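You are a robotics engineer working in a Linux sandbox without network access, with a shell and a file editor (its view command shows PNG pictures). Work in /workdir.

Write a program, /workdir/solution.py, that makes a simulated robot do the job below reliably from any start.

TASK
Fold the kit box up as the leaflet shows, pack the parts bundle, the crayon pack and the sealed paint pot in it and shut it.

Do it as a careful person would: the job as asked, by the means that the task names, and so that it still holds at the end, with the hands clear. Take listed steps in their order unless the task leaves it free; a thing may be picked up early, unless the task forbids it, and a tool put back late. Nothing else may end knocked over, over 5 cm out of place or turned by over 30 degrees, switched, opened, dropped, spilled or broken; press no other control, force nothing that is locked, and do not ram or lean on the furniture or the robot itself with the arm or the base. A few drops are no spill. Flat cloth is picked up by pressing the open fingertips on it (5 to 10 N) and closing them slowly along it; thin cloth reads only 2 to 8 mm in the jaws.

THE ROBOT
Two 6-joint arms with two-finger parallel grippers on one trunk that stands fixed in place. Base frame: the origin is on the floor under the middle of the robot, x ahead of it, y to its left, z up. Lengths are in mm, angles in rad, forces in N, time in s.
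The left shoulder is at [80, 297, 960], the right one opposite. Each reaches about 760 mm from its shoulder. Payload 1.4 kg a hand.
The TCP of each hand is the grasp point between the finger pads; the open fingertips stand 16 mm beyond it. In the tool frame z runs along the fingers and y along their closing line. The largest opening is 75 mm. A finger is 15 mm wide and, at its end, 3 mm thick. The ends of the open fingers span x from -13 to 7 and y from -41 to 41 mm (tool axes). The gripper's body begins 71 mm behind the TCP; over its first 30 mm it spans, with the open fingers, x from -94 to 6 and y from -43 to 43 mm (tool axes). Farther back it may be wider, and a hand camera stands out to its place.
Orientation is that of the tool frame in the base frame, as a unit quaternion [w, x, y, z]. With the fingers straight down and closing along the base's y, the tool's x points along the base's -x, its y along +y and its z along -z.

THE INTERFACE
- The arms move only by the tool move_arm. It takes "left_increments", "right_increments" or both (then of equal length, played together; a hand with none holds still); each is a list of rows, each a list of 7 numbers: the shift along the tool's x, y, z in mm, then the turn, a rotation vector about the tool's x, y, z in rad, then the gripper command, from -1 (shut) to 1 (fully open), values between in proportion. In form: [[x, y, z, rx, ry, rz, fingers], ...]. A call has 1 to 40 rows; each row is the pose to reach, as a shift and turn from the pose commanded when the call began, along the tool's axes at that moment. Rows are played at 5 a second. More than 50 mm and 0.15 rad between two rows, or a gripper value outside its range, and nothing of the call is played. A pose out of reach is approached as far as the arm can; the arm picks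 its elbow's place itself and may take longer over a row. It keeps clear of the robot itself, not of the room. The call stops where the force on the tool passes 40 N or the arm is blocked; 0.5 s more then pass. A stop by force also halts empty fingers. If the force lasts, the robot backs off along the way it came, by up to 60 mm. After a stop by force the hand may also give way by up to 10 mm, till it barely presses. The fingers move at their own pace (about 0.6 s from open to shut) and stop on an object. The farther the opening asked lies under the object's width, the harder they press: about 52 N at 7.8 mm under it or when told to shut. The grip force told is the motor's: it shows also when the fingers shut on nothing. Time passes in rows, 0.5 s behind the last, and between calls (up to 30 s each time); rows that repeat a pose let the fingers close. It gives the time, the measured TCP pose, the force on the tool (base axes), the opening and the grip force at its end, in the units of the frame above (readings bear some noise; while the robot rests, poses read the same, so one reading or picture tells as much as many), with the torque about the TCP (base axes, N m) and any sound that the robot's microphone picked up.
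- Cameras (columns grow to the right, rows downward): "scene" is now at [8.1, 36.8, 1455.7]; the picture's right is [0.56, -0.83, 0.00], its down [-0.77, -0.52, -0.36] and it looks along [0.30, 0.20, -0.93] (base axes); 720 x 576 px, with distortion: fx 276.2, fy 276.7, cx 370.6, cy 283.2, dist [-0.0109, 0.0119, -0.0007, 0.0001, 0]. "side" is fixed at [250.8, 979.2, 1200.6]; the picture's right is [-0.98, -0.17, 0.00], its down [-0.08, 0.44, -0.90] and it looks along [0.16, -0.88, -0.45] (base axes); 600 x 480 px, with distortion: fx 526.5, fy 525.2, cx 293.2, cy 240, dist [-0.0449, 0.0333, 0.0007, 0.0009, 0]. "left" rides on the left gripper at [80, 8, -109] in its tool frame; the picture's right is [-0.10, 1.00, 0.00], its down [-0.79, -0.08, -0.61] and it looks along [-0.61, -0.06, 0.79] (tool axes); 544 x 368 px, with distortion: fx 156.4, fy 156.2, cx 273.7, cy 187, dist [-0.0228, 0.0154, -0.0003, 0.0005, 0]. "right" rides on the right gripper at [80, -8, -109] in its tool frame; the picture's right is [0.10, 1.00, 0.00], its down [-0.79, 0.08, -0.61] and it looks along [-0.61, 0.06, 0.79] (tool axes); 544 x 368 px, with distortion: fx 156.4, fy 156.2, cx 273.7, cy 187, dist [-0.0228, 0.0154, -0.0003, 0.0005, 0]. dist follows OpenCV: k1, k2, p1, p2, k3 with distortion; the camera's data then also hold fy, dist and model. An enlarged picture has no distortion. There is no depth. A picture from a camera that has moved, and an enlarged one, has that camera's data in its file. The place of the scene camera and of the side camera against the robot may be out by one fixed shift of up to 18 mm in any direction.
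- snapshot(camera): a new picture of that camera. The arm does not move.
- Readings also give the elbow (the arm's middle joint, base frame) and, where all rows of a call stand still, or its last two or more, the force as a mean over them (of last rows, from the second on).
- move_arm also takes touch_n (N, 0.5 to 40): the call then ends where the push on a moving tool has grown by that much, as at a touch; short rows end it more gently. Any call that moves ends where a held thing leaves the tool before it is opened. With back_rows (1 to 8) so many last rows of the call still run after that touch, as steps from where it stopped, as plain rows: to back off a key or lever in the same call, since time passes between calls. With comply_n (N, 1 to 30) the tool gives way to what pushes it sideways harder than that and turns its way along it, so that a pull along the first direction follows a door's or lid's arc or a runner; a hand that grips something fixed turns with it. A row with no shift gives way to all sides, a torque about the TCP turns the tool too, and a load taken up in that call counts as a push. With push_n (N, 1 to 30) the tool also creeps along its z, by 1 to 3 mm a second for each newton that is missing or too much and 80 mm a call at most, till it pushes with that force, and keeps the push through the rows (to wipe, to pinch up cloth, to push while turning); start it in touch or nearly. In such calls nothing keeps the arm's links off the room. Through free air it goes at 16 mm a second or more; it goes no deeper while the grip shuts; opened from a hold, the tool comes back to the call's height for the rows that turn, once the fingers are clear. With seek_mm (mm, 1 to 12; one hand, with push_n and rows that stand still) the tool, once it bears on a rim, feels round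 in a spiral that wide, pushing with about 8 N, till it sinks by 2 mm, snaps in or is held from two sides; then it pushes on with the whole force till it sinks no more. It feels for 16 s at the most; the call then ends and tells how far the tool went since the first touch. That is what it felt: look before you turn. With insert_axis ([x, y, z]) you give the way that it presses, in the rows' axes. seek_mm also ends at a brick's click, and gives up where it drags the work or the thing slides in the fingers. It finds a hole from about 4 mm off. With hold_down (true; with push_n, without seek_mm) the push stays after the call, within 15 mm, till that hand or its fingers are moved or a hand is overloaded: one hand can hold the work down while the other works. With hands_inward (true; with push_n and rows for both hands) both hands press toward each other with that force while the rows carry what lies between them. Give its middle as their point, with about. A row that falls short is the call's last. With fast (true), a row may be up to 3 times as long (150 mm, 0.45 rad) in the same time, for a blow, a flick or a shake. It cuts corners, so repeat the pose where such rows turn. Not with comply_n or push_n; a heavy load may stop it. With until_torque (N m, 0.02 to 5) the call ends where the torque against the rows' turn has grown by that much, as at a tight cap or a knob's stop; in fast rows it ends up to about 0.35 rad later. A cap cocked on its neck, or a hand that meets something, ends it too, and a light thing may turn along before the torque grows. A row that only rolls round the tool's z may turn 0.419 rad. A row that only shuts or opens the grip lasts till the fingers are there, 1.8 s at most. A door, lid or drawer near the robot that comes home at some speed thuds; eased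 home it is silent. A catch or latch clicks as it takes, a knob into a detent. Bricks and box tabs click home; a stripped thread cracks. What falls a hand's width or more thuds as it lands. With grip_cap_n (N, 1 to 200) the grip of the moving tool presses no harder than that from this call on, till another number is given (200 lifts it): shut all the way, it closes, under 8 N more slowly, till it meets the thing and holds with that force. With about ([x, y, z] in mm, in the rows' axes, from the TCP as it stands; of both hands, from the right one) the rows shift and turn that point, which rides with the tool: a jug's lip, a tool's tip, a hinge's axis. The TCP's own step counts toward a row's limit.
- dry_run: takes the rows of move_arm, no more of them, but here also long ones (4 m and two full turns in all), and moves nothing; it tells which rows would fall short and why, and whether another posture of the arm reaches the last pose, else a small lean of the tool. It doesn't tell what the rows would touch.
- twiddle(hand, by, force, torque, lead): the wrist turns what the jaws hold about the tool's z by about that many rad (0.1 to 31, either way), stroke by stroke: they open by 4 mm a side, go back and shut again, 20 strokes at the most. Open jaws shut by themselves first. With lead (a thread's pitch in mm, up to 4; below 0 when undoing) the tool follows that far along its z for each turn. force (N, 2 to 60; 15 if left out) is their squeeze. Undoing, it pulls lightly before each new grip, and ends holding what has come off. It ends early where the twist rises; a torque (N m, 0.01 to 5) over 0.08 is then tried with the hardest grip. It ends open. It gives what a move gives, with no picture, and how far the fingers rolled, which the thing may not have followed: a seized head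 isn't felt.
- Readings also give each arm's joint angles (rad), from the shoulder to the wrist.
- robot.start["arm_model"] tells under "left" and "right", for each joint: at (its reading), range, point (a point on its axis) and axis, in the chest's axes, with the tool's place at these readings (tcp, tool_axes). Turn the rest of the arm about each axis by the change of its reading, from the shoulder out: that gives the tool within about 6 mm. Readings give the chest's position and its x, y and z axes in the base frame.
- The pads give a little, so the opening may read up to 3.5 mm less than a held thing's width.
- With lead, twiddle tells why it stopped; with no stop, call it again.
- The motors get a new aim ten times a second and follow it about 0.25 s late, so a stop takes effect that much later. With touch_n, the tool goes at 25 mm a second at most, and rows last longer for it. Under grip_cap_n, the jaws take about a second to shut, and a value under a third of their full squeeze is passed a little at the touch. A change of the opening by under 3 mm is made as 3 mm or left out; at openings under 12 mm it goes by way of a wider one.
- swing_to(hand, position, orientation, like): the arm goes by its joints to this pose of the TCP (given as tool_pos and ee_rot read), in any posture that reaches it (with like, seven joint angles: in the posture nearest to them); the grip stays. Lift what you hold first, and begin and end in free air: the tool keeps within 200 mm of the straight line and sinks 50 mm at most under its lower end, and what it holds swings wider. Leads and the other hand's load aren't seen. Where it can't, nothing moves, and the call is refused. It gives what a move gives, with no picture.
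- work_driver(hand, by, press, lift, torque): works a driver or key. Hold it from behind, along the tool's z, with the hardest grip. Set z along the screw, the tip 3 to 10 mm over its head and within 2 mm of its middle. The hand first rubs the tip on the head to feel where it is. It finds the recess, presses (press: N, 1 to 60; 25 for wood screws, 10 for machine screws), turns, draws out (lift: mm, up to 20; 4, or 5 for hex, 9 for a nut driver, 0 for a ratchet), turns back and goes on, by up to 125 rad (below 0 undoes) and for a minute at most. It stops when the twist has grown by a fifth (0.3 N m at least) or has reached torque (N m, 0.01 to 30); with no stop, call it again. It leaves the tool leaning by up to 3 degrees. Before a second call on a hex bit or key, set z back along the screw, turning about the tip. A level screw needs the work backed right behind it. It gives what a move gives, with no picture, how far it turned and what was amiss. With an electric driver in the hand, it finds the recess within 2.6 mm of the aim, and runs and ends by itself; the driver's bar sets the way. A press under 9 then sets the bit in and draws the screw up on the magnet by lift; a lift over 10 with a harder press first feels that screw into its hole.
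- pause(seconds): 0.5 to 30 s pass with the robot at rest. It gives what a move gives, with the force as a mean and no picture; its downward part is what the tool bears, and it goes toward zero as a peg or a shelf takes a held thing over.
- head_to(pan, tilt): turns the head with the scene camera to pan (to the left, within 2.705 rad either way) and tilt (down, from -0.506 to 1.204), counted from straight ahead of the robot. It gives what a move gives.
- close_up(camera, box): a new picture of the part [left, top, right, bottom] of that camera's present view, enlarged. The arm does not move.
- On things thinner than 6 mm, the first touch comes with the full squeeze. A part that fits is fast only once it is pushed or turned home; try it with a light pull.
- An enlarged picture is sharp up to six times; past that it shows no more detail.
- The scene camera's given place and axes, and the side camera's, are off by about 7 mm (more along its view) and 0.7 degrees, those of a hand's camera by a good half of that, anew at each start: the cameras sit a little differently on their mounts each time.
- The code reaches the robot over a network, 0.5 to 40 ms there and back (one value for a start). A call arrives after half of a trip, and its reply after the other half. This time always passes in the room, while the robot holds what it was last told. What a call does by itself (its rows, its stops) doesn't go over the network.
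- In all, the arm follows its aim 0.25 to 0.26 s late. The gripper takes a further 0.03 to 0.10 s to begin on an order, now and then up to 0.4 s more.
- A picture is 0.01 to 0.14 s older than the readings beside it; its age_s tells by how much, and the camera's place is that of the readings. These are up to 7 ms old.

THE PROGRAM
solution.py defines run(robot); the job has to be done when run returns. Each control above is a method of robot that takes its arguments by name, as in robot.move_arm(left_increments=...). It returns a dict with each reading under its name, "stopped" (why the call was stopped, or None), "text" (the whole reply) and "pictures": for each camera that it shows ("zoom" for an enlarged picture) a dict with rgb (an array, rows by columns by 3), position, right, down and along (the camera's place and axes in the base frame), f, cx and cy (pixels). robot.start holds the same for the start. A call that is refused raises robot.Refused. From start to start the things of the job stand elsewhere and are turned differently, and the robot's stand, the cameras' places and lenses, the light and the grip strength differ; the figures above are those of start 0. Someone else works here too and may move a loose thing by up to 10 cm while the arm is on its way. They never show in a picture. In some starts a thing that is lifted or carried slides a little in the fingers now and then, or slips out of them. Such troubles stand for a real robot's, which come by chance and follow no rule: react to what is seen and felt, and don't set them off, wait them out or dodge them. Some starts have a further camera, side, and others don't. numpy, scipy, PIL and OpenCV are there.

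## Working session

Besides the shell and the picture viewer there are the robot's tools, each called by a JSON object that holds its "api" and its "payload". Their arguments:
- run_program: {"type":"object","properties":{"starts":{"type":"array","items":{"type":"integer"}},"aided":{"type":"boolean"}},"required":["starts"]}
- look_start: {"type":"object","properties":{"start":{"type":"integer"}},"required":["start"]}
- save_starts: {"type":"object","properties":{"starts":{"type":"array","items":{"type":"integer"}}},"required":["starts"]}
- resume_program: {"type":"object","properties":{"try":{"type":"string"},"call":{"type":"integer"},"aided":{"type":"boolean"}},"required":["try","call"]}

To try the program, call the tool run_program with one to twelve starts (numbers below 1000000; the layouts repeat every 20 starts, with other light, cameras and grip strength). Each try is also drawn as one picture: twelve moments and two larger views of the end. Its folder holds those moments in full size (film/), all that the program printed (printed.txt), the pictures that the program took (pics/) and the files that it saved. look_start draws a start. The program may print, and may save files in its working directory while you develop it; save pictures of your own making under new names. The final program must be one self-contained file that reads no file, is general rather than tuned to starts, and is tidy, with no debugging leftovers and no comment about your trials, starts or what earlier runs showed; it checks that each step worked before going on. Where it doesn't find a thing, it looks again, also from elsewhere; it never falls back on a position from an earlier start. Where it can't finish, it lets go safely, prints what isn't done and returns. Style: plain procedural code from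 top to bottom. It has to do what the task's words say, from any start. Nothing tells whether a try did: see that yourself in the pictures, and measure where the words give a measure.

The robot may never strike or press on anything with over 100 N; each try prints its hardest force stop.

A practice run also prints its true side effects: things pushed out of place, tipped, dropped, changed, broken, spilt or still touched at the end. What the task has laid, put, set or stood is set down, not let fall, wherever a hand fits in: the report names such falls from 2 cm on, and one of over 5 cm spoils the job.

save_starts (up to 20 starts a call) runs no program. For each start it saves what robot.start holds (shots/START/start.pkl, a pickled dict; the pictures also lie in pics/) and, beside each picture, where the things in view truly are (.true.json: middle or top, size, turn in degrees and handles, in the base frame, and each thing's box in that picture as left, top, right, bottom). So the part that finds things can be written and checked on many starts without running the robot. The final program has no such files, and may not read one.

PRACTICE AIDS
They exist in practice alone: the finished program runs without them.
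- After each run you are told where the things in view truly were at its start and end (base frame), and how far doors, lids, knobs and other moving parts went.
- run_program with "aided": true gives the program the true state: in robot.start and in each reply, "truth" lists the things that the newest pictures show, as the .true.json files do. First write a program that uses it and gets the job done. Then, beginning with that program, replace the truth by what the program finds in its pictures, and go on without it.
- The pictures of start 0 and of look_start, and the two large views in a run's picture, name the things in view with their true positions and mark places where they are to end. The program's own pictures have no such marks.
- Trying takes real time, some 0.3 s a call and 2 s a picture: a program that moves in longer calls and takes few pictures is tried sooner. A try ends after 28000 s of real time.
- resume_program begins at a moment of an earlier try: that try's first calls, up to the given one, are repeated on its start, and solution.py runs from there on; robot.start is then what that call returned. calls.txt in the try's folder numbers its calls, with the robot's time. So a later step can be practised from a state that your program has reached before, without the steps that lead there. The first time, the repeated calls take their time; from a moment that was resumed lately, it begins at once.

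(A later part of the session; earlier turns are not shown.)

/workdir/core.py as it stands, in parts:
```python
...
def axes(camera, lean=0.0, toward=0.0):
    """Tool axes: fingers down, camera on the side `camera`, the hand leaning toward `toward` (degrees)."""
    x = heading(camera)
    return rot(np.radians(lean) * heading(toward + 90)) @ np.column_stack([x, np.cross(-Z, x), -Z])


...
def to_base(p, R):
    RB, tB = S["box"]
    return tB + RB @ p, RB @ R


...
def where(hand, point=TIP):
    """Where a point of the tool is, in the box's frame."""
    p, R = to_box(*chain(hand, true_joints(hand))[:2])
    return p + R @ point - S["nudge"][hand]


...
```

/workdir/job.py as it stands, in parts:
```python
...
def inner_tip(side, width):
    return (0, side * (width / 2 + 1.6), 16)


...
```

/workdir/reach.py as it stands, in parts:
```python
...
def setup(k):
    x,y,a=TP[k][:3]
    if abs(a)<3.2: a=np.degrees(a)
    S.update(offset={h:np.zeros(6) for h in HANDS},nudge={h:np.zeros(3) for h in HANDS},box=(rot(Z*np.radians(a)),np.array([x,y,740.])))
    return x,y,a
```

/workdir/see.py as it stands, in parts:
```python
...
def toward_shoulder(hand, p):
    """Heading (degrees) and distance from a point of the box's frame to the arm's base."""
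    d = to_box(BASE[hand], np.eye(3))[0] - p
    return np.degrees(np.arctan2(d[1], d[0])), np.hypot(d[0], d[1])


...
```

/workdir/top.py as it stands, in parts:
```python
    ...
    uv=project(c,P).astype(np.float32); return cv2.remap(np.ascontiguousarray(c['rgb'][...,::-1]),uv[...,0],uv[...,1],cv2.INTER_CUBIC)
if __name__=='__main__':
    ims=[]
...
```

```bash
cd /workdir && cat job.py && cat solution.py && cat t3.py && cat reach.py
```

```text
from dev import *


def inner_tip(side, width):
    return (0, side * (width / 2 + 1.6), 16)


def outer_pad(side, width):
    return (0, -side * width / 2, 16)


def best_side(hand, poses):
    """Of the two ways round for the tool, the one that leaves the joints most room. poses(side): (p, R, point)."""
    return max((1, -1), key=lambda side: min(min(pose_joints(hand, *pose)[1] for pose in poses(side)), 0.5)
               - 0.02 * np.abs(pose_joints(hand, *poses(side)[0])[0] - S["goal"][hand]).max())


def travel(hand, p, R, opening, point=TIP, height=75):
    """Up, over at that height, and down to p."""
    here = where(hand)
    if here[2] < height - 10:
        move(hand, [here[0], here[1], height], pace=40)
    swing(hand, pose_joints(hand, [p[0], p[1], max(p[2], height)], R, point)[0], opening)
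    if p[2] < height:
        move(hand, p, R, opening, point, pace=25)


def pin(hand, spot, R, opening, point, force=20):
    """Set one fingertip down on the card and press."""
    move(hand, spot + 5 * Z, R, opening, point, pace=12)
    settle(hand)
    follow(hand, step(spot - 2 * Z, R, opening, point, pace=3), step(spot, R, opening, point, (0, 0, -force), pace=4))


def width(hand):
    return S["reply"][hand + "_width"]


def crease(hand, hinge, inward, length, side, leans=(24, 36), inside=5, squeeze=20, hold=0):
    """With one fingertip on the card beside a hinge, the other lifts the edge beyond it."""
    R = lambda lean: axes(inward + 90 * side, lean, inward)
    tip = lambda w=None: inner_tip(side, width(hand) if w is None else w)
    down = (0, 0, -27)
    spot, span = hinge + inside * heading(inward), length + inside - 3.2
    pin(hand, spot, R(-3.3), span + 7, tip(span + 7), 27)
    follow(hand, *[step(spot, None, span + k, tip(span + max(k, 0)), down, wait=2 * (k == -9)) for k in (3.7, 0.4, -3, -9)],
           grip_cap_n=squeeze)
    for lean in leans:
        move(hand, spot, R(lean), span - 9, tip(), down, pace=12, wait=hold * (lean == leans[-1]))
    say(hand, str(lean), tip())
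    follow(hand, step(spot, None, None, tip(), pace=10), step(spot + 16 * Z, None, None, tip(), pace=8)); say(hand, "up", tip())


def scoop(hand, hinge, inward, length, side, most):
    """Take a slightly raised panel by its rim, and fold it over to that angle."""
    n = heading(inward)
    R = lambda lean: axes(inward + 90 * side, lean, inward)
    foot, w = hinge * [1, 1, 0], length + 7
    move(hand, foot - (length + 3) * n + 22 * Z, R(-6), w, outer_pad(side, w), pace=20)
    move(hand, foot - (length + 3) * n + 6 * Z, R(-6), w, outer_pad(side, w), pace=10)
    settle(hand)
    move(hand, foot - (length + 1) * n, R(-6), w, outer_pad(side, w), pace=3, wait=1)
    follow(hand, step(foot - (length - 4) * n + 1 * Z, R(-6), 26, outer_pad(side, 26), pace=4, wait=2),
           step(foot - (length - 9) * n + 7 * Z, R(-6), 14, outer_pad(side, 14), pace=4, wait=2), grip_cap_n=200)
    rim = lambda angle: foot + 1.35 * Z + (length - 12) * (np.sin(np.radians(angle)) * Z - np.cos(np.radians(angle)) * n)
    follow(hand, step(foot - 10 * n + (length - 19) * Z, R(-4), 0, pace=7), step(rim(85), R(-4), 0, pace=7, wait=1)); say(hand, "pinch")
    follow(hand, *[step(rim(angle), R(angle - 90), 0, pace=20) for angle in (105, most)], step(rim(most), wait=4)); say(hand, "over")
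    follow(hand, *[step(rim(angle), R(angle - 90), 0, pace=25) for angle in (105, 80)], step(rim(80), None, 44, wait=2),
           step(rim(80) + 32 * Z, None, 44)); say(hand, "off")


def overbend(hand, hinge, inward, length, side, most, lean=46, depth=16):
    """Pinch a standing panel, lay it far over and hold it there, so that it springs back only to upright."""
    n = heading(inward)
    R = lambda lean: axes(inward + 90 * side, lean, inward)
    rim = lambda angle, r=length - depth: hinge - 1.35 * Z + r * (np.sin(np.radians(angle)) * Z - np.cos(np.radians(angle)) * n)
    follow(hand, step(rim(76, length + 14), R(-12), 40), step(rim(76), R(-12), 40, pace=8))
    settle(hand)
    move(hand, rim(78), R(-12), 0, wait=3, grip_cap_n=200); say(hand, "regrip")
    follow(hand, *[step(rim(angle), R(angle - 90), 0, pace=20) for angle in (95, 110, 125, 90 + lean)], step(rim(90 + lean), push=3 * n - 9 * Z)); say(hand, "over")
    gap = CARD + depth * np.tan(np.radians(most - 90 - lean))
    press = lambda force, **more: step(rim(most) + 1.5 * Z, R(lean), gap, outer_pad(side, gap), force * (0.3 * n - Z), **more)
    follow(hand, press(18, pace=6, wait=1), press(27, pace=6, wait=30)); say(hand, "press", outer_pad(side, gap))
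    follow(hand, press(8, pace=12), step(rim(130), R(40), 0, wait=1),
           *[step(rim(angle), R(angle - 90), 0, pace=25) for angle in (110, 92)], step(rim(92), None, 40, wait=2),
           step(rim(92) + 38 * Z, None, 40)); say(hand, "off")


def fold_up(hand, name, most=150):
    _, (u, v), lies, outline = PANELS[name]
    hinge, inward = np.array([u, v, CARD]), lies + 180
    length = max(np.subtract(outline, (u, v)) @ heading(lies)[:2])
    side = best_side(hand, lambda side: [(hinge + z * Z, axes(inward + 90 * side, lean, inward), TIP)
                                         for z, lean in ((0, -6), (20, 46))])
    travel(hand, hinge + 45 * Z, axes(inward + 90 * side), length + 9, inner_tip(side, length + 9))
    tlook(hand)
    crease(hand, hinge, inward, length, side)
    scoop(hand, hinge, inward, length, side, 130)
    S["angle"][name] = 68
    tlook(hand, [name])
    overbend(hand, hinge, inward, length, side, most)
    S["angle"][name] = 88
    tlook(hand, [name])


def fold_front_ear(hand, which):
    """One fingertip holds the card down while the other goes round the ear's hinge."""
    m = 1 if which == "left" else -1
    corner, pivot = np.array([-94 * m, -78.1, CARD]), np.array([55, -12])
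    spot = corner + [pivot[0] * m, pivot[1], 0]
    poses = []
    for edge in ((-21, -6), (-15, -14), (-8, -22), (-1, -27), (6, -30), (12, -30), (18, -28), (23, -24), (26, -18), (27, -12), (26, -6), (23, 4), (20, 10)):
        d = pivot - edge
        w = np.sqrt(d @ d - 36)
        way = 90 + m * (np.degrees(np.arctan2(d[1], d[0]) + np.arctan2(6, w)) - 90)
        poses.append((axes(way + 90 * m, 5, way), w - 1.6, inner_tip(m, w - 1.6)))
    travel(hand, spot + 50 * Z, *poses[0])
    tlook(hand, [which + " side"])
    pin(hand, spot, *poses[0], 16); say(hand, "pin", poses[0][2])
    for k in (1, 4, 7, 10):
        follow(hand, *[step(spot, *pose, (0, 0, -16), pace=15) for pose in poses[k:k + 3]], grip_cap_n=200); say(hand, "sweep", poses[k + 2][2])
    follow(hand, step(spot, *poses[-1], (0, 0, -16), wait=20), *[step(spot, *pose, (0, 0, -16), pace=25) for pose in poses[11:7:-1]],
           step(spot, *poses[8], pace=15), step(spot + 50 * Z, *poses[8], pace=15)); say(hand, "off")
    S["angle"][which + " front ear"] = 80
    tlook(hand, [which + " side", which + " front ear"])


def hold_base(spot):
    """The left hand keeps the box from sliding."""
    back = toward_shoulder("left", spot)[0]
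    R = axes(back, 15, back)
    travel("left", spot + 25 * Z, R, 0)
    pin("left", spot, R, 0, (6, 0, 16), 27); say("left", "hold")


def facing(lean, aside, turn=0):
    """The right hand's axes at the front wall: closing across it, leaning out by `lean` and to the left by `aside`."""
    return rot(np.radians(turn) * Z) @ rot(np.radians(lean) * X) @ axes(180, aside, 180)


def front_lean():
    return next((a for a in range(10, 40, 5) if min(pose_joints("right", [-25, v, z], facing(lean, a))[1]
                                                    for v, z, lean in ((-126, 110, 10), (-94, 55, 5), (-75, 10, 0))) > 0.12), 40)


def together(legs, **options):
    """Both hands follow their legs, row for row."""
    return send({hand: motor_rows(hand, path_goals(hand, legs[hand])) for hand in legs}, **options)


def tipped(tilt, push=(0, 0, 0), pace=25.0, out=18):
    """The left hand's leg that tips the box, held by its right side, about the lid's hinge."""
    R, pivot = rot(-np.radians(tilt) * X), np.array([0, 121.0, 0])
    lean = rot(np.radians(out) * Y)
    return step(pivot + R @ ([94, 54, 1] + lean @ (10 * Z) - pivot), R @ lean @ axes(90, 22, 90), 0, push=push, pace=pace)


def hold_side():
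    hand, p, R = "left", tipped(0)["p"], tipped(0)["R"]
    travel(hand, p - 58 * R[:, 2], R, 40)
    tlook(hand, ["right side"])
    follow(hand, step(p + 5 * Z, R, 40, pace=15), step(p, R, 30, pace=5), step(p, R, 0, wait=3), grip_cap_n=200); say(hand, "side")


def raise_front(u=-25.0):
    """The left hand tips the box and lowers it again past the right hand's fingers."""
    hand, aside = "right", front_lean()
    R = lambda lean: facing(lean, aside)
    nose = (6, 3.3, 16)
    follow("left", *[tipped(t) for t in (8, 16, 24, 32)]); say("left", "tipped")
    pic((0, -40, 60), 150)
    travel(hand, np.array([u, -150, 190.0]), R(10), 0, nose, 190)
    follow(hand, step([u, -140, 108], R(10), 0, nose), step([u, -126, 108], R(10), 0, nose)); say(hand, "beside", nose)
    pic((0, -40, 60), 150)
    keep("tipped")
    path = np.array([(32, -126, 108, 10), (24, -120, 104, 10), (16, -115, 92, 10), (8, -106, 76, 8), (0, -94, 55, 5)])
    for a, b in zip(path, path[1:]):
        rows = np.linspace(a, b, 4)[1:]
        together({"left": [tipped(t, (0, -2, 0), pace=99) for t, _, _, _ in rows],
                  hand: [step([u, v, z], R(lean), 0, nose, (0, 2, 2), pace=99) for _, v, z, lean in rows]}); say(hand, "lower", nose)
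    follow("left", tipped(0, (0, -2, -8))); say("left", "down")
    pic((0, -40, 40), 130)
    keep("raised")


def guide(hand, legs, lag, within=3.5, tries=2, shift=lambda: 0, tag="guide"):
    """Follow the legs against a load: the aim is led on by what the hand has fallen short. Gives that lead."""
    for leg in legs:
        for _ in range(tries):
            follow(hand, dict(leg, p=leg["p"] + shift() + lag))
            miss = leg["p"] + shift() - where(hand, leg["point"])
            lag = np.clip(lag + 0.8 * miss, -30, 30)
            say(hand, f"{tag} {miss.round()}", leg["point"])
            if np.linalg.norm(miss) < within:
                break
    return lag


def roll_over(u=-25.0):
    hand, aside = "right", front_lean()
    R = facing(0, aside)
    nose = lambda w: (6, w / 2 + 3.3, 16)
    leg = lambda v, z, w, push=(0, 0, 0), **more: step([u, v, z], R, w, nose(w), push, pace=7, **more)
    arc = lambda a, force: leg(-82.5 + 30 * np.sin(np.radians(a)), 39 + 30 * np.cos(np.radians(a)), 40,
                               force * np.array([0, np.cos(np.radians(a + 15)), -np.sin(np.radians(a + 15))]))
    follow("left", tipped(0, (0, -4, -12), out=-1)); say("left", "upright")
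    lag = guide(hand, [arc(0, 3), arc(20, 6.5), arc(36, 7.5)], np.zeros(3), tries=2, tag="over")
    lag = guide(hand, [leg(-65, 53, 40, (0, 4, -11)), leg(-65, 45, 40, (0, 3, -15)), leg(-65, 39, 40, (0, 2, -18), wait=3)], lag, tries=3, tag="top")
    pic((0, -80, 30), 110)
    keep("over")
    lag[2] = 0
    lag = guide(hand, [leg(-56, 38, 38, (0, 1, -9))], lag, tag="out")
    lag[1] = 0
    guide(hand, [leg(-55, 28, 34, (0, -1, -8)), leg(-57, 18, 27, (0, 0, -7)), leg(-59, 11, 22, (0, 0, -5))], lag, tag="die")
    pic((0, -80, 30), 110)
    keep("die")
    follow(hand, *[step([u, -78, 9], R, w, (6, 0, 16), (0, 0, -8), pace=4, wait=1) for w in (18, 14, 10)], grip_cap_n=200); say(hand, "closed", (6, 0, 16))
    move(hand, [u, -78, 9], R, 0, (6, 0, 16), (0, 0, -8), wait=3); say(hand, "squeeze", (6, 0, 16))
    pic((0, -80, 30), 110)
import sys; sys.path.insert(0,'/workdir')
from job import *
def run(robot):
    restore(robot,'061/state')
    hand,R='right',facing(0,10); c=(6,0,16)
    follow(hand,step([-22,-82,8],R,30,c,wait=3),step([-22,-82,55],R,30,c),step([-22,-79,52],R,0,c,wait=2)); settle(hand); say(hand,'above',c)
    move(hand,[-22,-79,39],R,0,c,pace=3); say(hand,'touch',c)
    for f in (8,15,22,28):
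        move(hand,[-22,-79,39],R,0,c,(0,0,-f),pace=5,wait=3); say(hand,f'press {f}',c)
    print(S['reply']['text'][:60])
    move(hand,[-22,-79,60],R,0,c,wait=5); say(hand,'off',c)
    keep()
from reach import *
from job import *
def grip(name, angles, out, camera, tilt=0, along=0, up=0):
    _, (u, v), lies, _ = PANELS[name]
    e, x = heading(lies), heading(camera)
    R, t = panel_pose(name, angles)
    return R @ (np.array([u, v, CARD/2+up]) + out*e + along*x) + t, R @ np.column_stack([x, np.cross(-e, x), -e]) @ rot(-np.radians(tilt)*Y)
def room(h,pose): 
    q,r=pose_joints(h,*pose); w=chain(h,q)[2][4]
    return r
def tilted(pose,a):
    R=rot(np.radians(a)*X); c=np.array([0,-83,0.]); return c+R@(pose[0]-c), R@pose[1]
for k in range(20):
    setup(k); h,d=toward_shoulder('left',np.zeros(3))
    turn=max(0,h-112); shift=np.clip(390-d,0,75)
    RB,tB=S['box']; S['box']=(RB@rot(Z*np.radians(turn)),tB+RB@np.array([-15,-shift,0]))
    h2,d2=toward_shoulder('left',np.zeros(3)); hr,dr=toward_shoulder('right',np.zeros(3))
    fw={'front wall':90}
    hold=[min(room('right',tilted(grip('front wall',fw,12,180,a,25,3.35),t)) for t in (0,25,48)) for a in (15,30,40)]
    p,R=tilted(grip('flap',{'lid':8},14,180),48); pick=room('left',(p,axes(180,10,90)))
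    up={'back wall':80,'lid':10}
    lw=[room('left',grip('left wing',{**up,'left wing':a},21,90,65,50)) for a in (0,30,80,120,158)]
    rw=[room('left',grip('right wing',{**up,'right wing':a},21,90,65,50)) for a in (0,30,80,120,158)]
    fl=[room('left',grip('flap',{'back wall':b,'lid':l,'flap':f},14,180)) for b,l,f in ((80,10,0),(70,10,70),(40,10,100),(3,2,147))]
    print(k,f'{h2:.0f} {d2:.0f} R {hr:.0f} {dr:.0f}','hold',np.round(hold,2).tolist(),'pick %.2f'%pick,'lw',np.round(lw,1),'rw',np.round(rw,1),'fl',np.round(fl,1))
from job import *
TP=np.load('truepose.npy')
def setup(k):
    x,y,a=TP[k][:3]
    if abs(a)<3.2: a=np.degrees(a)
    S.update(offset={h:np.zeros(6) for h in HANDS},nudge={h:np.zeros(3) for h in HANDS},box=(rot(Z*np.radians(a)),np.array([x,y,740.])))
    return x,y,a
```

View /workdir/pics/leaf.png

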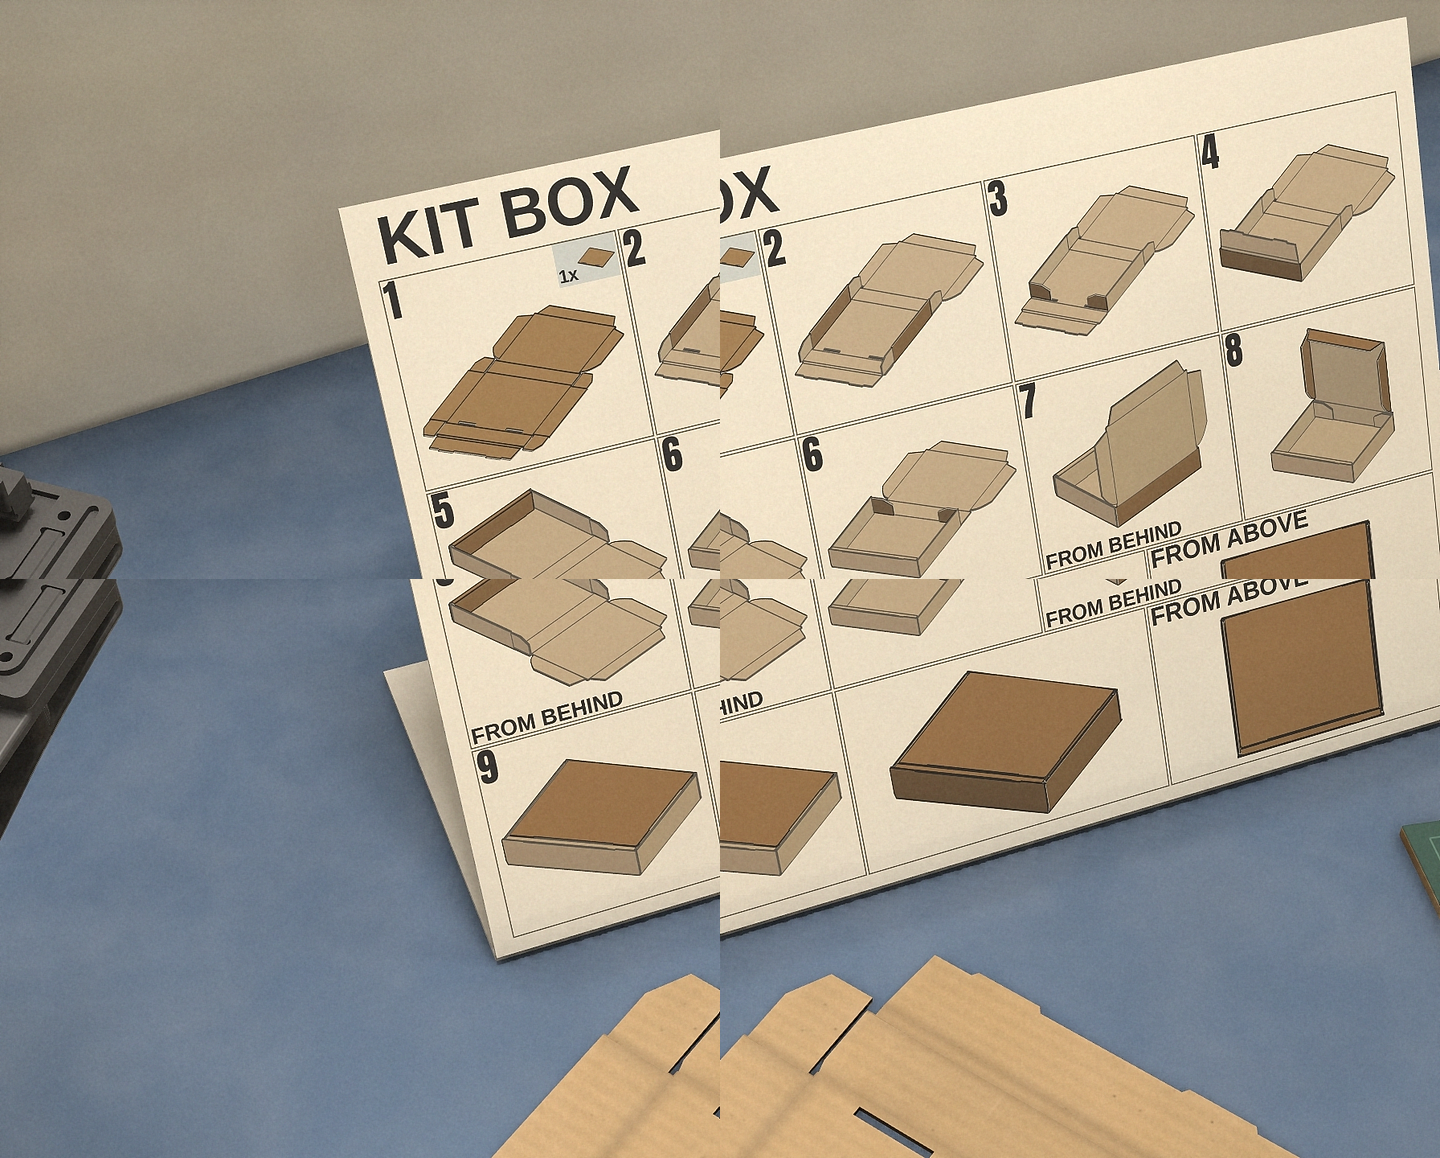

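View /workdir/start0/pics/000_scene.png

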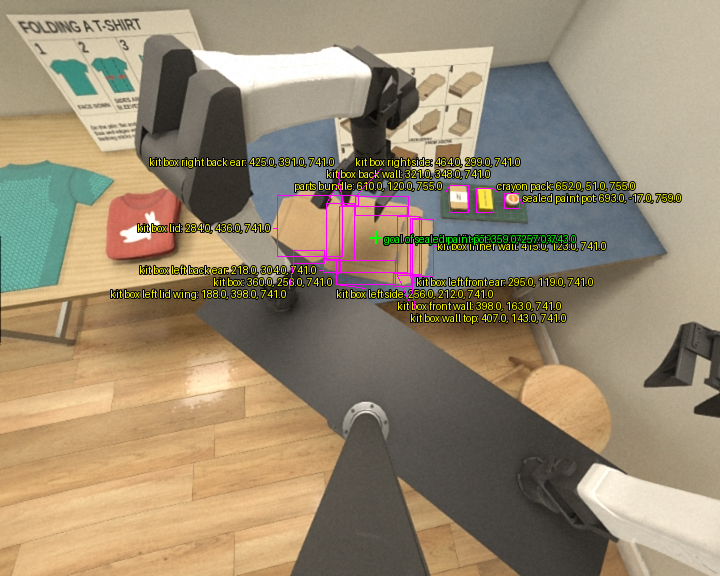

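```bash
cd /workdir && ls runs | tail -5 && ls runs/063_start18 runs/063_start18/film runs/063_start18/pics | head -70; cat shots/18/pics/*scene*.true.json 2>/dev/null | head -150; ls shots/18 shots/18/pics
```

```text
059_start18
060_start18
061_start18
062_start18
063_start18
runs/063_start18:
calls.txt
film
film.png
pics
printed.txt
solution.py
state.pkl

runs/063_start18/film:
00_250s.png
01_250s.png
02_250s.png
03_264s.png
04_264s.png
05_264s.png
06_264s.png
07_264s.png
08_264s.png
09_264s.png
10_264s.png
11_264s.png

runs/063_start18/pics:
190_zoom.json
190_zoom.png
{"time_s": 0.0, "things": [{"name": "kit box", "centre": [376.0, 122.0, 741.0], "size": [188.0, 163.0, 3.0], "yaw": 35.0, "tilt": 0, "foot_top_z": [740.0, 743.0], "box": [312, 259, 400, 345]}, {"name": "parts bundle", "centre": [658.0, -39.0, 755.0], "size": [84.0, 50.0, 16.0], "yaw": -37.0, "tilt": 0, "foot_top_z": [747.0, 763.0], "box": [414, 204, 447, 232]}, {"name": "kit box inside", "top": [375.0, 123.0, 743.0], "size": [161.0, 126.0], "yaw": 35.0}, {"name": "crayon pack", "centre": [610.0, -103.0, 755.0], "size": [74.0, 40.0, 17.0], "yaw": -37.0, "tilt": 0, "foot_top_z": [747.0, 764.0]}, {"name": "sealed paint pot", "centre": [563.0, -168.0, 759.0], "size": [38.0, 38.0, 24.0], "yaw": -37.0, "tilt": 0, "foot_top_z": [747.0, 771.0]}, {"name": "kit box left side", "centre": [284.0, 57.0, 741.0], "moves": "turns", "axis": [-0.57, 0.82, 0.0], "pivot": [299.0, 68.0, 741.0], "now": 0.0, "shut_open": [90.0, 0.0], "box": [337, 319, 406, 359]}, {"name": "kit box left front ear", "centre": [342.0, -25.0, 741.0], "handles": [[358.0, -35.0, 741.0]], "moves": "turns", "axis": [-0.82, -0.57, 0.0], "pivot": [328.0, -7.0, 741.0], "now": 0.0, "shut_open": [90.0, 0.0], "box": [399, 312, 421, 331]}, {"name": "kit box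 back wall", "centre": [319.0, 204.0, 741.0], "moves": "turns", "axis": [0.82, 0.57, 0.0], "pivot": [329.0, 189.0, 741.0], "now": -0.0, "shut_open": [90.0, 0.0], "box": [296, 281, 336, 351]}, {"name": "kit box left back ear", "centre": [227.0, 139.0, 741.0], "handles": [[225.0, 156.0, 741.0]], "moves": "turns", "axis": [0.82, 0.57, 0.0], "pivot": [239.0, 121.0, 741.0], "now": 0.0, "shut_open": [90.0, 0.0], "box": [320, 346, 343, 362]}, {"name": "kit box front wall", "centre": [434.0, 40.0, 741.0], "moves": "turns", "axis": [-0.82, -0.57, 0.0], "pivot": [423.0, 55.0, 741.0], "now": -0.0, "shut_open": [90.0, 0.0], "box": [375, 253, 414, 318]}, {"name": "kit box wall top", "centre": [446.0, 22.0, 741.0], "moves": "turns", "axis": [-0.82, -0.57, 0.0], "pivot": [444.0, 25.0, 741.0], "now": 0.0, "shut_open": [90.0, 0.0], "box": [381, 254, 415, 311]}, {"name": "kit box right side", "centre": [468.0, 187.0, 741.0], "moves": "turns", "axis": [0.57, -0.82, 0.0], "pivot": [453.0, 176.0, 741.0], "now": 0.0, "shut_open": [90.0, 0.0], "box": [307, 253, 366, 273]}, {"name": "kit box inner wall", "centre": [459.0, 4.0, 741.0], "handles": [[464.0, -4.0, 741.0]], "moves": "turns", "axis": [-0.82, -0.57, 0.0], "pivot": [448.0, 19.0, 741.0], "now": 0.0, "shut_open": [90.0, 0.0], "box": [384, 249, 427, 310]}, {"name": "kit box lid", "centre": [264.0, 282.0, 741.0], "moves": "turns", "axis": [0.82, 0.57, 0.0], "pivot": [308.0, 219.0, 741.0], "now": 0.0, "shut_open": [90.0, 0.0], "box": [236, 286, 320, 364]}, {"name": "kit box right back ear", "centre": [411.0, 268.0, 741.0], "handles": [[399.0, 278.0, 741.0]], "moves": "turns", "axis": [0.82, 0.57, 0.0], "pivot": [424.0, 251.0, 741.0], "now": 0.0, "shut_open": [90.0, 0.0], "box": [292, 268, 308, 284]}, {"name": "kit box left lid wing", "centre":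 [178.0, 225.0, 741.0], "handles": [[168.0, 227.0, 741.0]], "moves": "turns", "axis": [-0.57, 0.82, 0.0], "pivot": [191.0, 231.0, 741.0], "now": 0.0, "shut_open": [90.0, 0.0], "box": [286, 351, 318, 368]}]}shots/18:
pics
start.pkl

shots/18/pics:
000_left.json
000_left.png
000_left.true.json
000_right.json
000_right.png
000_right.true.json
000_scene.json
000_scene.png
000_scene.true.json
000_side.json
000_side.png
000_side.true.json
```

```bash
cd /workdir && cat top2.py && python3 - <<'E'
from reach import *
import json,glob
for k in range(20):
    x,y,a=setup(k)
    f=lambda u,v: to_base(np.array([u,v,0.]),np.eye(3))[0][:2].round()
    h,d=toward_shoulder('left',np.zeros(3)); hr,dr=toward_shoulder('right',np.zeros(3))
    print(k,f'{x:.0f} {y:.0f} yaw {a:.0f} L {h:.0f} {d:.0f} R {hr:.0f} {dr:.0f}','flapmid',f(0,301),'lw',f(-119,200),'rw',f(119,200),'tip@175',f(-75,215))
E
```

```text
from reach import *
import pickle,json
ims=[]
for k in range(20):
    st=pickle.load(open(f'shots/{k}/start.pkl','rb'))
    cam=st['pictures']['scene']
    s=3.0
    xs=np.arange(950,-50,-s); ys=np.arange(650,-450,-s)
    G=np.stack([*np.meshgrid(xs,ys,indexing='ij'),np.full((len(xs),len(ys)),741.)],-1)
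    uv=project(cam,G).astype(np.float32)
    im=cv2.remap(cam['rgb'][...,::-1].copy(),uv[...,0],uv[...,1],cv2.INTER_LINEAR)
    for b in BASE.values(): cv2.circle(im,(int((650-b[1])/s),int((950-b[0])/s)),5,(0,0,255),-1)
    cv2.circle(im,(int((650+300)/s),int((950-60)/s)),int(520/s),(0,255,255),1)
    cv2.putText(im,str(k),(5,25),0,0.8,(0,255,0),2)
    ims.append(im)
cv2.imwrite('pics/top.png',np.vstack([np.hstack(ims[i:i+5]) for i in range(0,20,5)]))
0 360 256 yaw 23 L 149 303 R -141 631 flapmid [243. 533.] lw [172. 394.] rw [392. 486.] tip@175 [207. 425.]
1 347 184 yaw 37 L 121 310 R -157 563 flapmid [167. 425.] lw [132. 273.] rw [323. 416.] tip@175 [158. 311.]
2 422 123 yaw 72 L 82 403 R 158 556 flapmid [136. 217.] lw [194.  73.] rw [269. 299.] tip@175 [194. 119.]
3 323 158 yaw 63 L 89 299 R 177 528 flapmid [ 56. 296.] lw [ 91. 144.] rw [200. 355.] tip@175 [ 98. 190.]
4 431 137 yaw 54 L 102 406 R 176 573 flapmid [188. 315.] lw [200. 159.] rw [340. 351.] tip@175 [214. 203.]
5 300 151 yaw 25 L 123 282 R -143 511 flapmid [172. 423.] lw [107. 281.] rw [322. 382.] tip@175 [140. 313.]
6 407 192 yaw 53 L 110 363 R -178 602 flapmid [168. 376.] lw [175. 220.] rw [320. 409.] tip@175 [190. 264.]
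7 380 55 yaw 29 L 114 403 R -161 478 flapmid [235. 319.] lw [180. 173.] rw [388. 288.] tip@175 [211. 207.]
8 393 165 yaw 44 L 114 359 R -169 572 flapmid [185. 383.] lw [169. 227.] rw [340. 392.] tip@175 [190. 269.]
9 341 171 yaw 47 L 108 310 R -168 548 flapmid [121. 376.] lw [114. 220.] rw [276. 394.] tip@175 [133. 262.]
10 404 273 yaw 20 L 156 345 R -141 668 flapmid [302. 557.] lw [224. 421.] rw [448. 501.] tip@175 [261. 450.]
11 336 211 yaw 39 L 123 290 R -157 581 flapmid [147. 445.] lw [118. 291.] rw [303. 441.] tip@175 [142. 331.]
12 363 231 yaw 13 L 155 311 R -132 612 flapmid [298. 525.] lw [204. 400.] rw [436. 452.] tip@175 [243. 424.]
13 333 202 yaw 69 L 91 290 R 172 572 flapmid [ 51. 308.] lw [104. 161.] rw [188. 384.] tip@175 [106. 208.]
14 377 249 yaw 68 L 103 321 R 172 634 flapmid [ 97. 360.] lw [147. 212.] rw [235. 434.] tip@175 [149. 259.]
15 390 110 yaw 19 L 132 381 R -147 527 flapmid [295. 395.] lw [214. 262.] rw [440. 337.] tip@175 [251. 290.]
16 311 93 yaw 24 L 116 325 R -147 467 flapmid [187. 368.] lw [120. 227.] rw [337. 325.] tip@175 [154. 259.]
17 368 93 yaw 31 L 115 371 R -159 500 flapmid [213. 351.] lw [163. 203.] rw [367. 326.] tip@175 [193. 239.]
18 376 122 yaw 35 L 116 363 R -162 527 flapmid [203. 368.] lw [164. 217.] rw [358. 354.] tip@175 [191. 255.]
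19 366 97 yaw 21 L 126 367 R -148 501 flapmid [259. 379.] lw [184. 242.] rw [406. 326.] tip@175 [220. 272.]
```

View /workdir/pics/top.png

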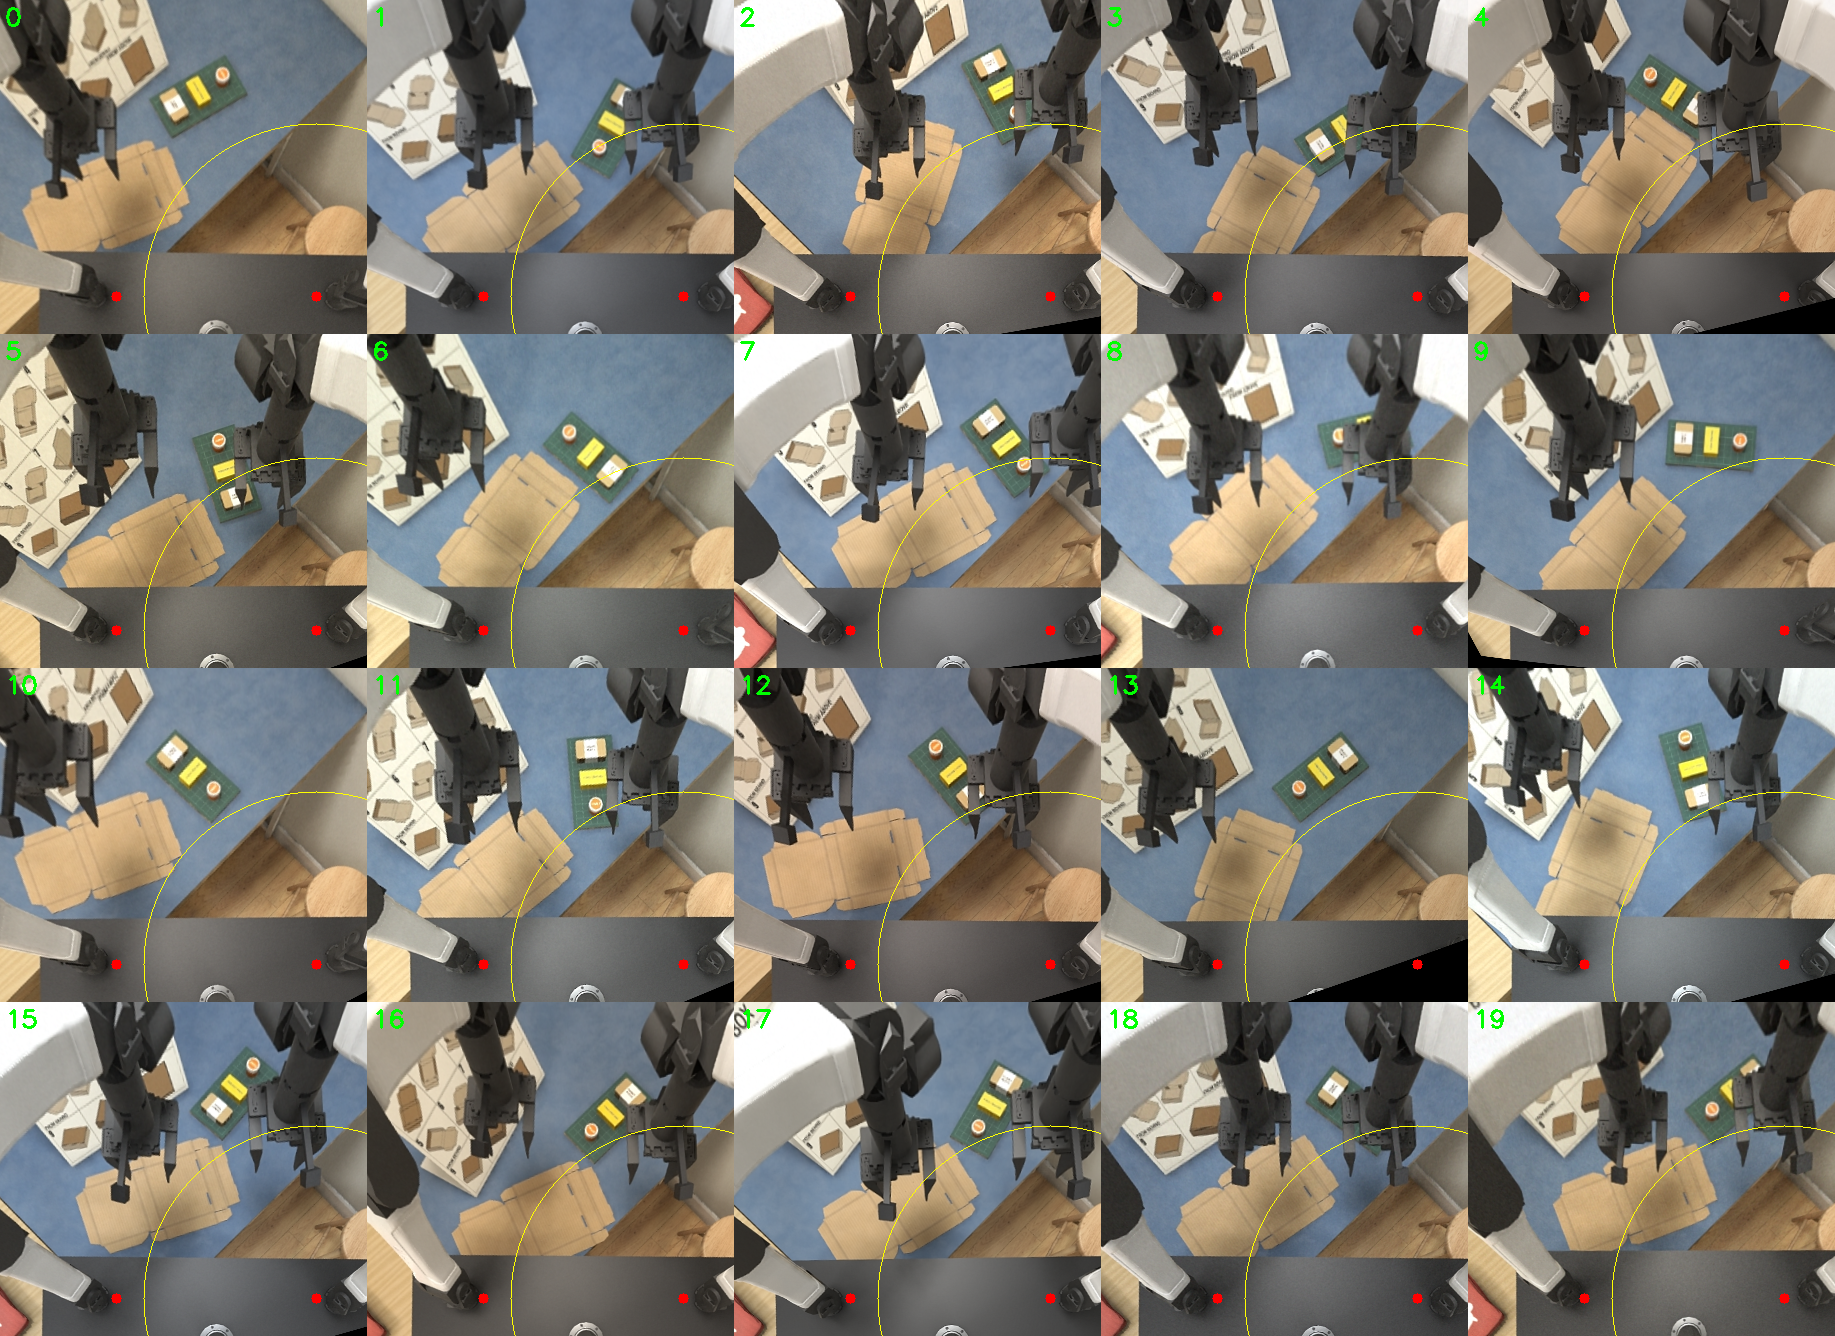

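```bash
cd /workdir
cat > t4.py <<'E'
from job import *
def finger(w,s):
    pts=[]
    for h in np.arange(0,45,1.0):
        t=3.3+0.128*h if h<29 else 7+(h-29)*0.32
        for x in np.linspace(-7-0.93*h,6,5):
            for y in (w/2,w/2+t): pts.append((x,s*y,16-h))
    return np.array(pts)
def ear(pose,spot,m,end):
    R,w,tip=pose; side=np.sign(tip[1])
    P=(finger(w,-side)-np.array(tip))@R.T+spot
    x=(P[:,0]+94*m)*m; y=(P[:,1]-78.1*end)*end; z=P[:,2]
    ok=(z<36.7); r=np.hypot(x,y); top=45-np.maximum(z-26,0)*1.9
    a=np.degrees(np.arctan2(x,y))+np.degrees(1.35/r); k=np.argmax(np.where(ok&(r<top),a,-99))
    wall=x[(z<38.6)&(y<2)].min(initial=99)
    return 'ear %.0f r %.0f z %.0f wall %.0f tipz %.0f'%(a[k],r[k],z[k],wall,z.min())
def poses(m,end,pivot,edges,lean,lead):
    out=[]
    for e in edges:
        d=np.subtract(pivot,e); flat=np.sqrt(d@d-lead**2)
        ang=np.degrees(np.arctan2(d[1],d[0])-np.arctan2(lead,flat))
        way=np.degrees(np.arctan2(end*np.sin(np.radians(ang)),m*np.cos(np.radians(ang))))
        w=flat/np.cos(np.radians(lean))-1.6
        out.append((axes(way+90*m,lean,way),w,inner_tip(m,w)))
    return out
if __name__=='__main__':
  for lean in (8,15):
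    pivot=(56,4); edges=((-12,34),(-6,36),(0,36),(8,36),(16,33),(24,27),(29,18),(31,8),(30,-2),(27,-10),(23,-17),(19,-22),(16,-25))
    for m in (1,):
        spot=np.array([-94*m+pivot[0]*m,78.1+pivot[1],CARD])
        for e,p in zip(edges,poses(m,1,pivot,edges,lean,0)): print(lean,e,'w %.0f'%p[1],'cam %.0f'%np.degrees(np.arctan2(p[0][1,0],p[0][0,0])),ear(p,spot,m,1))
E
python3 t4.py
```

```text
8 (-12, 34) w 73 cam 66 ear -9 r 39 z 28 wall 99 tipz 13
8 (-6, 36) w 69 cam 63 ear 0 r 40 z 28 wall 99 tipz 13
8 (0, 36) w 64 cam 60 ear 9 r 40 z 28 wall 99 tipz 12
8 (8, 36) w 57 cam 56 ear 20 r 42 z 28 wall 99 tipz 11
8 (16, 33) w 48 cam 54 ear 33 r 23 z 36 wall 99 tipz 10
8 (24, 27) w 38 cam 54 ear 114 r 8 z 36 wall 2 tipz 8
8 (29, 18) w 29 cam 63 ear 140 r 15 z 37 wall 10 tipz 7
8 (31, 8) w 24 cam 81 ear 135 r 32 z 32 wall 22 tipz 6
8 (30, -2) w 25 cam 103 ear 132 r 43 z 27 wall 26 tipz 6
8 (27, -10) w 31 cam 116 ear 134 r 45 z 23 wall 21 tipz 7
8 (23, -17) w 38 cam 122 ear 140 r 44 z 20 wall 17 tipz 8
8 (19, -22) w 44 cam 125 ear 149 r 23 z 10 wall 13 tipz 9
8 (16, -25) w 48 cam 126 ear 159 r 24 z 10 wall 10 tipz 10
15 (-12, 34) w 75 cam 66 ear -10 r 40 z 28 wall 99 tipz 23
15 (-6, 36) w 71 cam 63 ear -0 r 41 z 28 wall 99 tipz 21
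15 (0, 36) w 65 cam 60 ear 9 r 40 z 28 wall 99 tipz 20
15 (8, 36) w 58 cam 56 ear 20 r 42 z 27 wall 99 tipz 18
15 (16, 33) w 50 cam 54 ear 38 r 10 z 36 wall 99 tipz 16
15 (24, 27) w 39 cam 54 ear 99 r 12 z 36 wall 11 tipz 13
15 (29, 18) w 30 cam 63 ear 125 r 24 z 36 wall 15 tipz 11
15 (31, 8) w 25 cam 81 ear 128 r 33 z 32 wall 26 tipz 9
15 (30, -2) w 26 cam 103 ear 127 r 41 z 27 wall 26 tipz 10
15 (27, -10) w 32 cam 116 ear 131 r 44 z 25 wall 22 tipz 11
15 (23, -17) w 39 cam 122 ear 138 r 45 z 25 wall 17 tipz 13
15 (19, -22) w 45 cam 125 ear 149 r 23 z 16 wall 13 tipz 15
15 (16, -25) w 50 cam 126 ear 159 r 24 z 17 wall 10 tipz 16
```

```bash
cd /workdir && python3 - <<'E'
from t4 import *
for lean in (15,20):
    pivot=(56,20); edges=((-13,28),(-6,30),(2,32),(10,33),(17,32),(23,29),(27,24),(29,16),(28,6),(25,-4),(21,-13),(17,-20),(15,-23))
    for m in (1,):
        spot=np.array([-94*m+pivot[0]*m,78.1+pivot[1],CARD])
        for e,p in zip(edges,poses(m,1,pivot,edges,lean,0)): print(lean,e,'w %.0f'%p[1],'cam %.0f'%np.degrees(np.arctan2(p[0][1,0],p[0][0,0])),ear(p,spot,m,1))
E
```

```text
15 (-13, 28) w 70 cam 83 ear -14 r 35 z 31 wall 99 tipz 21
15 (-6, 30) w 63 cam 81 ear -1 r 36 z 30 wall 99 tipz 20
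15 (2, 32) w 56 cam 77 ear 23 r 7 z 36 wall 99 tipz 18
15 (10, 33) w 48 cam 74 ear 61 r 10 z 36 wall 99 tipz 16
15 (17, 32) w 41 cam 73 ear 83 r 15 z 36 wall 14 tipz 14
15 (23, 29) w 34 cam 75 ear 99 r 21 z 36 wall 15 tipz 12
15 (27, 24) w 29 cam 82 ear 108 r 24 z 36 wall 23 tipz 11
15 (29, 16) w 27 cam 98 ear 109 r 34 z 31 wall 29 tipz 10
15 (28, 6) w 31 cam 117 ear 113 r 39 z 28 wall 27 tipz 11
15 (25, -4) w 39 cam 128 ear 121 r 41 z 27 wall 19 tipz 13
15 (21, -13) w 48 cam 133 ear 133 r 31 z 16 wall 15 tipz 16
15 (17, -20) w 56 cam 136 ear 154 r 21 z 19 wall 10 tipz 18
15 (15, -23) w 60 cam 136 ear 162 r 23 z 19 wall 8 tipz 19
20 (-13, 28) w 72 cam 83 ear -16 r 36 z 31 wall 99 tipz 28
20 (-6, 30) w 65 cam 81 ear -3 r 36 z 30 wall 99 tipz 26
20 (2, 32) w 57 cam 77 ear 18 r 12 z 36 wall 99 tipz 23
20 (10, 33) w 49 cam 74 ear 51 r 13 z 36 wall 99 tipz 20
20 (17, 32) w 42 cam 73 ear 76 r 17 z 36 wall 99 tipz 18
20 (23, 29) w 35 cam 75 ear 92 r 23 z 36 wall 23 tipz 15
20 (27, 24) w 30 cam 82 ear 101 r 25 z 36 wall 25 tipz 13
20 (29, 16) w 27 cam 98 ear 105 r 34 z 31 wall 30 tipz 13
20 (28, 6) w 32 cam 117 ear 110 r 39 z 29 wall 27 tipz 14
20 (25, -4) w 40 cam 128 ear 119 r 39 z 29 wall 19 tipz 17
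20 (21, -13) w 50 cam 133 ear 133 r 31 z 21 wall 15 tipz 20
20 (17, -20) w 58 cam 136 ear 153 r 21 z 24 wall 11 tipz 23
20 (15, -23) w 62 cam 136 ear 161 r 23 z 25 wall 9 tipz 24
```

```bash
cd /workdir && python3 - <<'E'
from t4 import *
def poses2(m,pivot,edges,lean,tilt):
    out=[]
    for e in edges:
        d=np.subtract(pivot,e); way=np.degrees(np.arctan2(d[1],m*d[0])); w=np.hypot(*d)/np.cos(np.radians(lean))-1.6
        out.append((axes(way+90*m,lean,way)@rot(-np.radians(tilt)*Y),w,(6,m*(w/2+1.6),16)))
    return out
for lean,tilt in ((14,20),(14,30)):
    pivot=(56,26); edges=((-13,37),(-5,38),(3,39),(11,39),(19,36),(26,30),(30,22),(30,12),(28,2),(24,-8),(19,-15),(15,-19))
    for m in (1,):
        spot=np.array([-94*m+pivot[0]*m,78.1+pivot[1],CARD])
        for e,p in zip(edges,poses2(m,pivot,edges,lean,tilt)): print(lean,e,'w %.0f'%p[1],'cam %.0f'%np.degrees(np.arctan2(p[0][1,0],p[0][0,0])),ear(p,spot,m,1), (-p[0][:,2]).round(2))
E
```

```text
14 (-13, 37) w 70 cam 86 ear -13 r 41 z 27 wall 99 tipz 20 [0.3 0.3 0.9]
14 (-5, 38) w 62 cam 84 ear -1 r 41 z 27 wall 99 tipz 18 [0.3 0.3 0.9]
14 (3, 39) w 55 cam 81 ear 14 r 20 z 36 wall 99 tipz 16 [0.3 0.3 0.9]
14 (11, 39) w 47 cam 79 ear 33 r 21 z 36 wall 99 tipz 14 [0.3 0.3 0.9]
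14 (19, 36) w 38 cam 80 ear 56 r 24 z 36 wall 99 tipz 12 [0.3 0.3 0.9]
14 (26, 30) w 30 cam 87 ear 75 r 30 z 33 wall 99 tipz 10 [0.3 0.3 0.9]
14 (30, 22) w 26 cam 104 ear 88 r 33 z 32 wall 34 tipz 9 [0.2 0.4 0.9]
14 (30, 12) w 29 cam 123 ear 98 r 39 z 29 wall 33 tipz 10 [0.  0.4 0.9]
14 (28, 2) w 36 cam 136 ear 108 r 40 z 28 wall 25 tipz 12 [-0.1  0.4  0.9]
14 (24, -8) w 47 cam 142 ear 122 r 36 z 19 wall 18 tipz 14 [-0.1  0.4  0.9]
14 (19, -15) w 55 cam 143 ear 139 r 24 z 17 wall 13 tipz 16 [-0.1  0.4  0.9]
14 (15, -19) w 61 cam 143 ear 153 r 18 z 37 wall 9 tipz 18 [-0.1  0.4  0.9]
14 (-13, 37) w 70 cam 89 ear -13 r 42 z 27 wall 99 tipz 20 [0.3 0.5 0.8]
14 (-5, 38) w 62 cam 87 ear -1 r 43 z 27 wall 99 tipz 18 [0.3 0.5 0.8]
14 (3, 39) w 55 cam 84 ear 13 r 24 z 36 wall 99 tipz 16 [0.3 0.4 0.8]
14 (11, 39) w 47 cam 82 ear 30 r 26 z 35 wall 99 tipz 14 [0.3 0.4 0.8]
14 (19, 36) w 38 cam 83 ear 48 r 29 z 34 wall 99 tipz 12 [0.3 0.4 0.8]
14 (26, 30) w 30 cam 90 ear 66 r 33 z 32 wall 99 tipz 10 [0.3 0.5 0.8]
14 (30, 22) w 26 cam 107 ear 79 r 34 z 31 wall 99 tipz 9 [0.1 0.5 0.8]
14 (30, 12) w 29 cam 126 ear 93 r 37 z 29 wall 34 tipz 10 [-0.1  0.5  0.8]
14 (28, 2) w 36 cam 139 ear 105 r 38 z 30 wall 25 tipz 12 [-0.2  0.5  0.8]
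14 (24, -8) w 47 cam 145 ear 121 r 35 z 21 wall 14 tipz 14 [-0.2  0.5  0.8]
14 (19, -15) w 55 cam 146 ear 139 r 24 z 17 wall 9 tipz 16 [-0.2  0.5  0.8]
14 (15, -19) w 61 cam 146 ear 159 r 15 z 36 wall 6 tipz 18 [-0.2  0.5  0.8]
```

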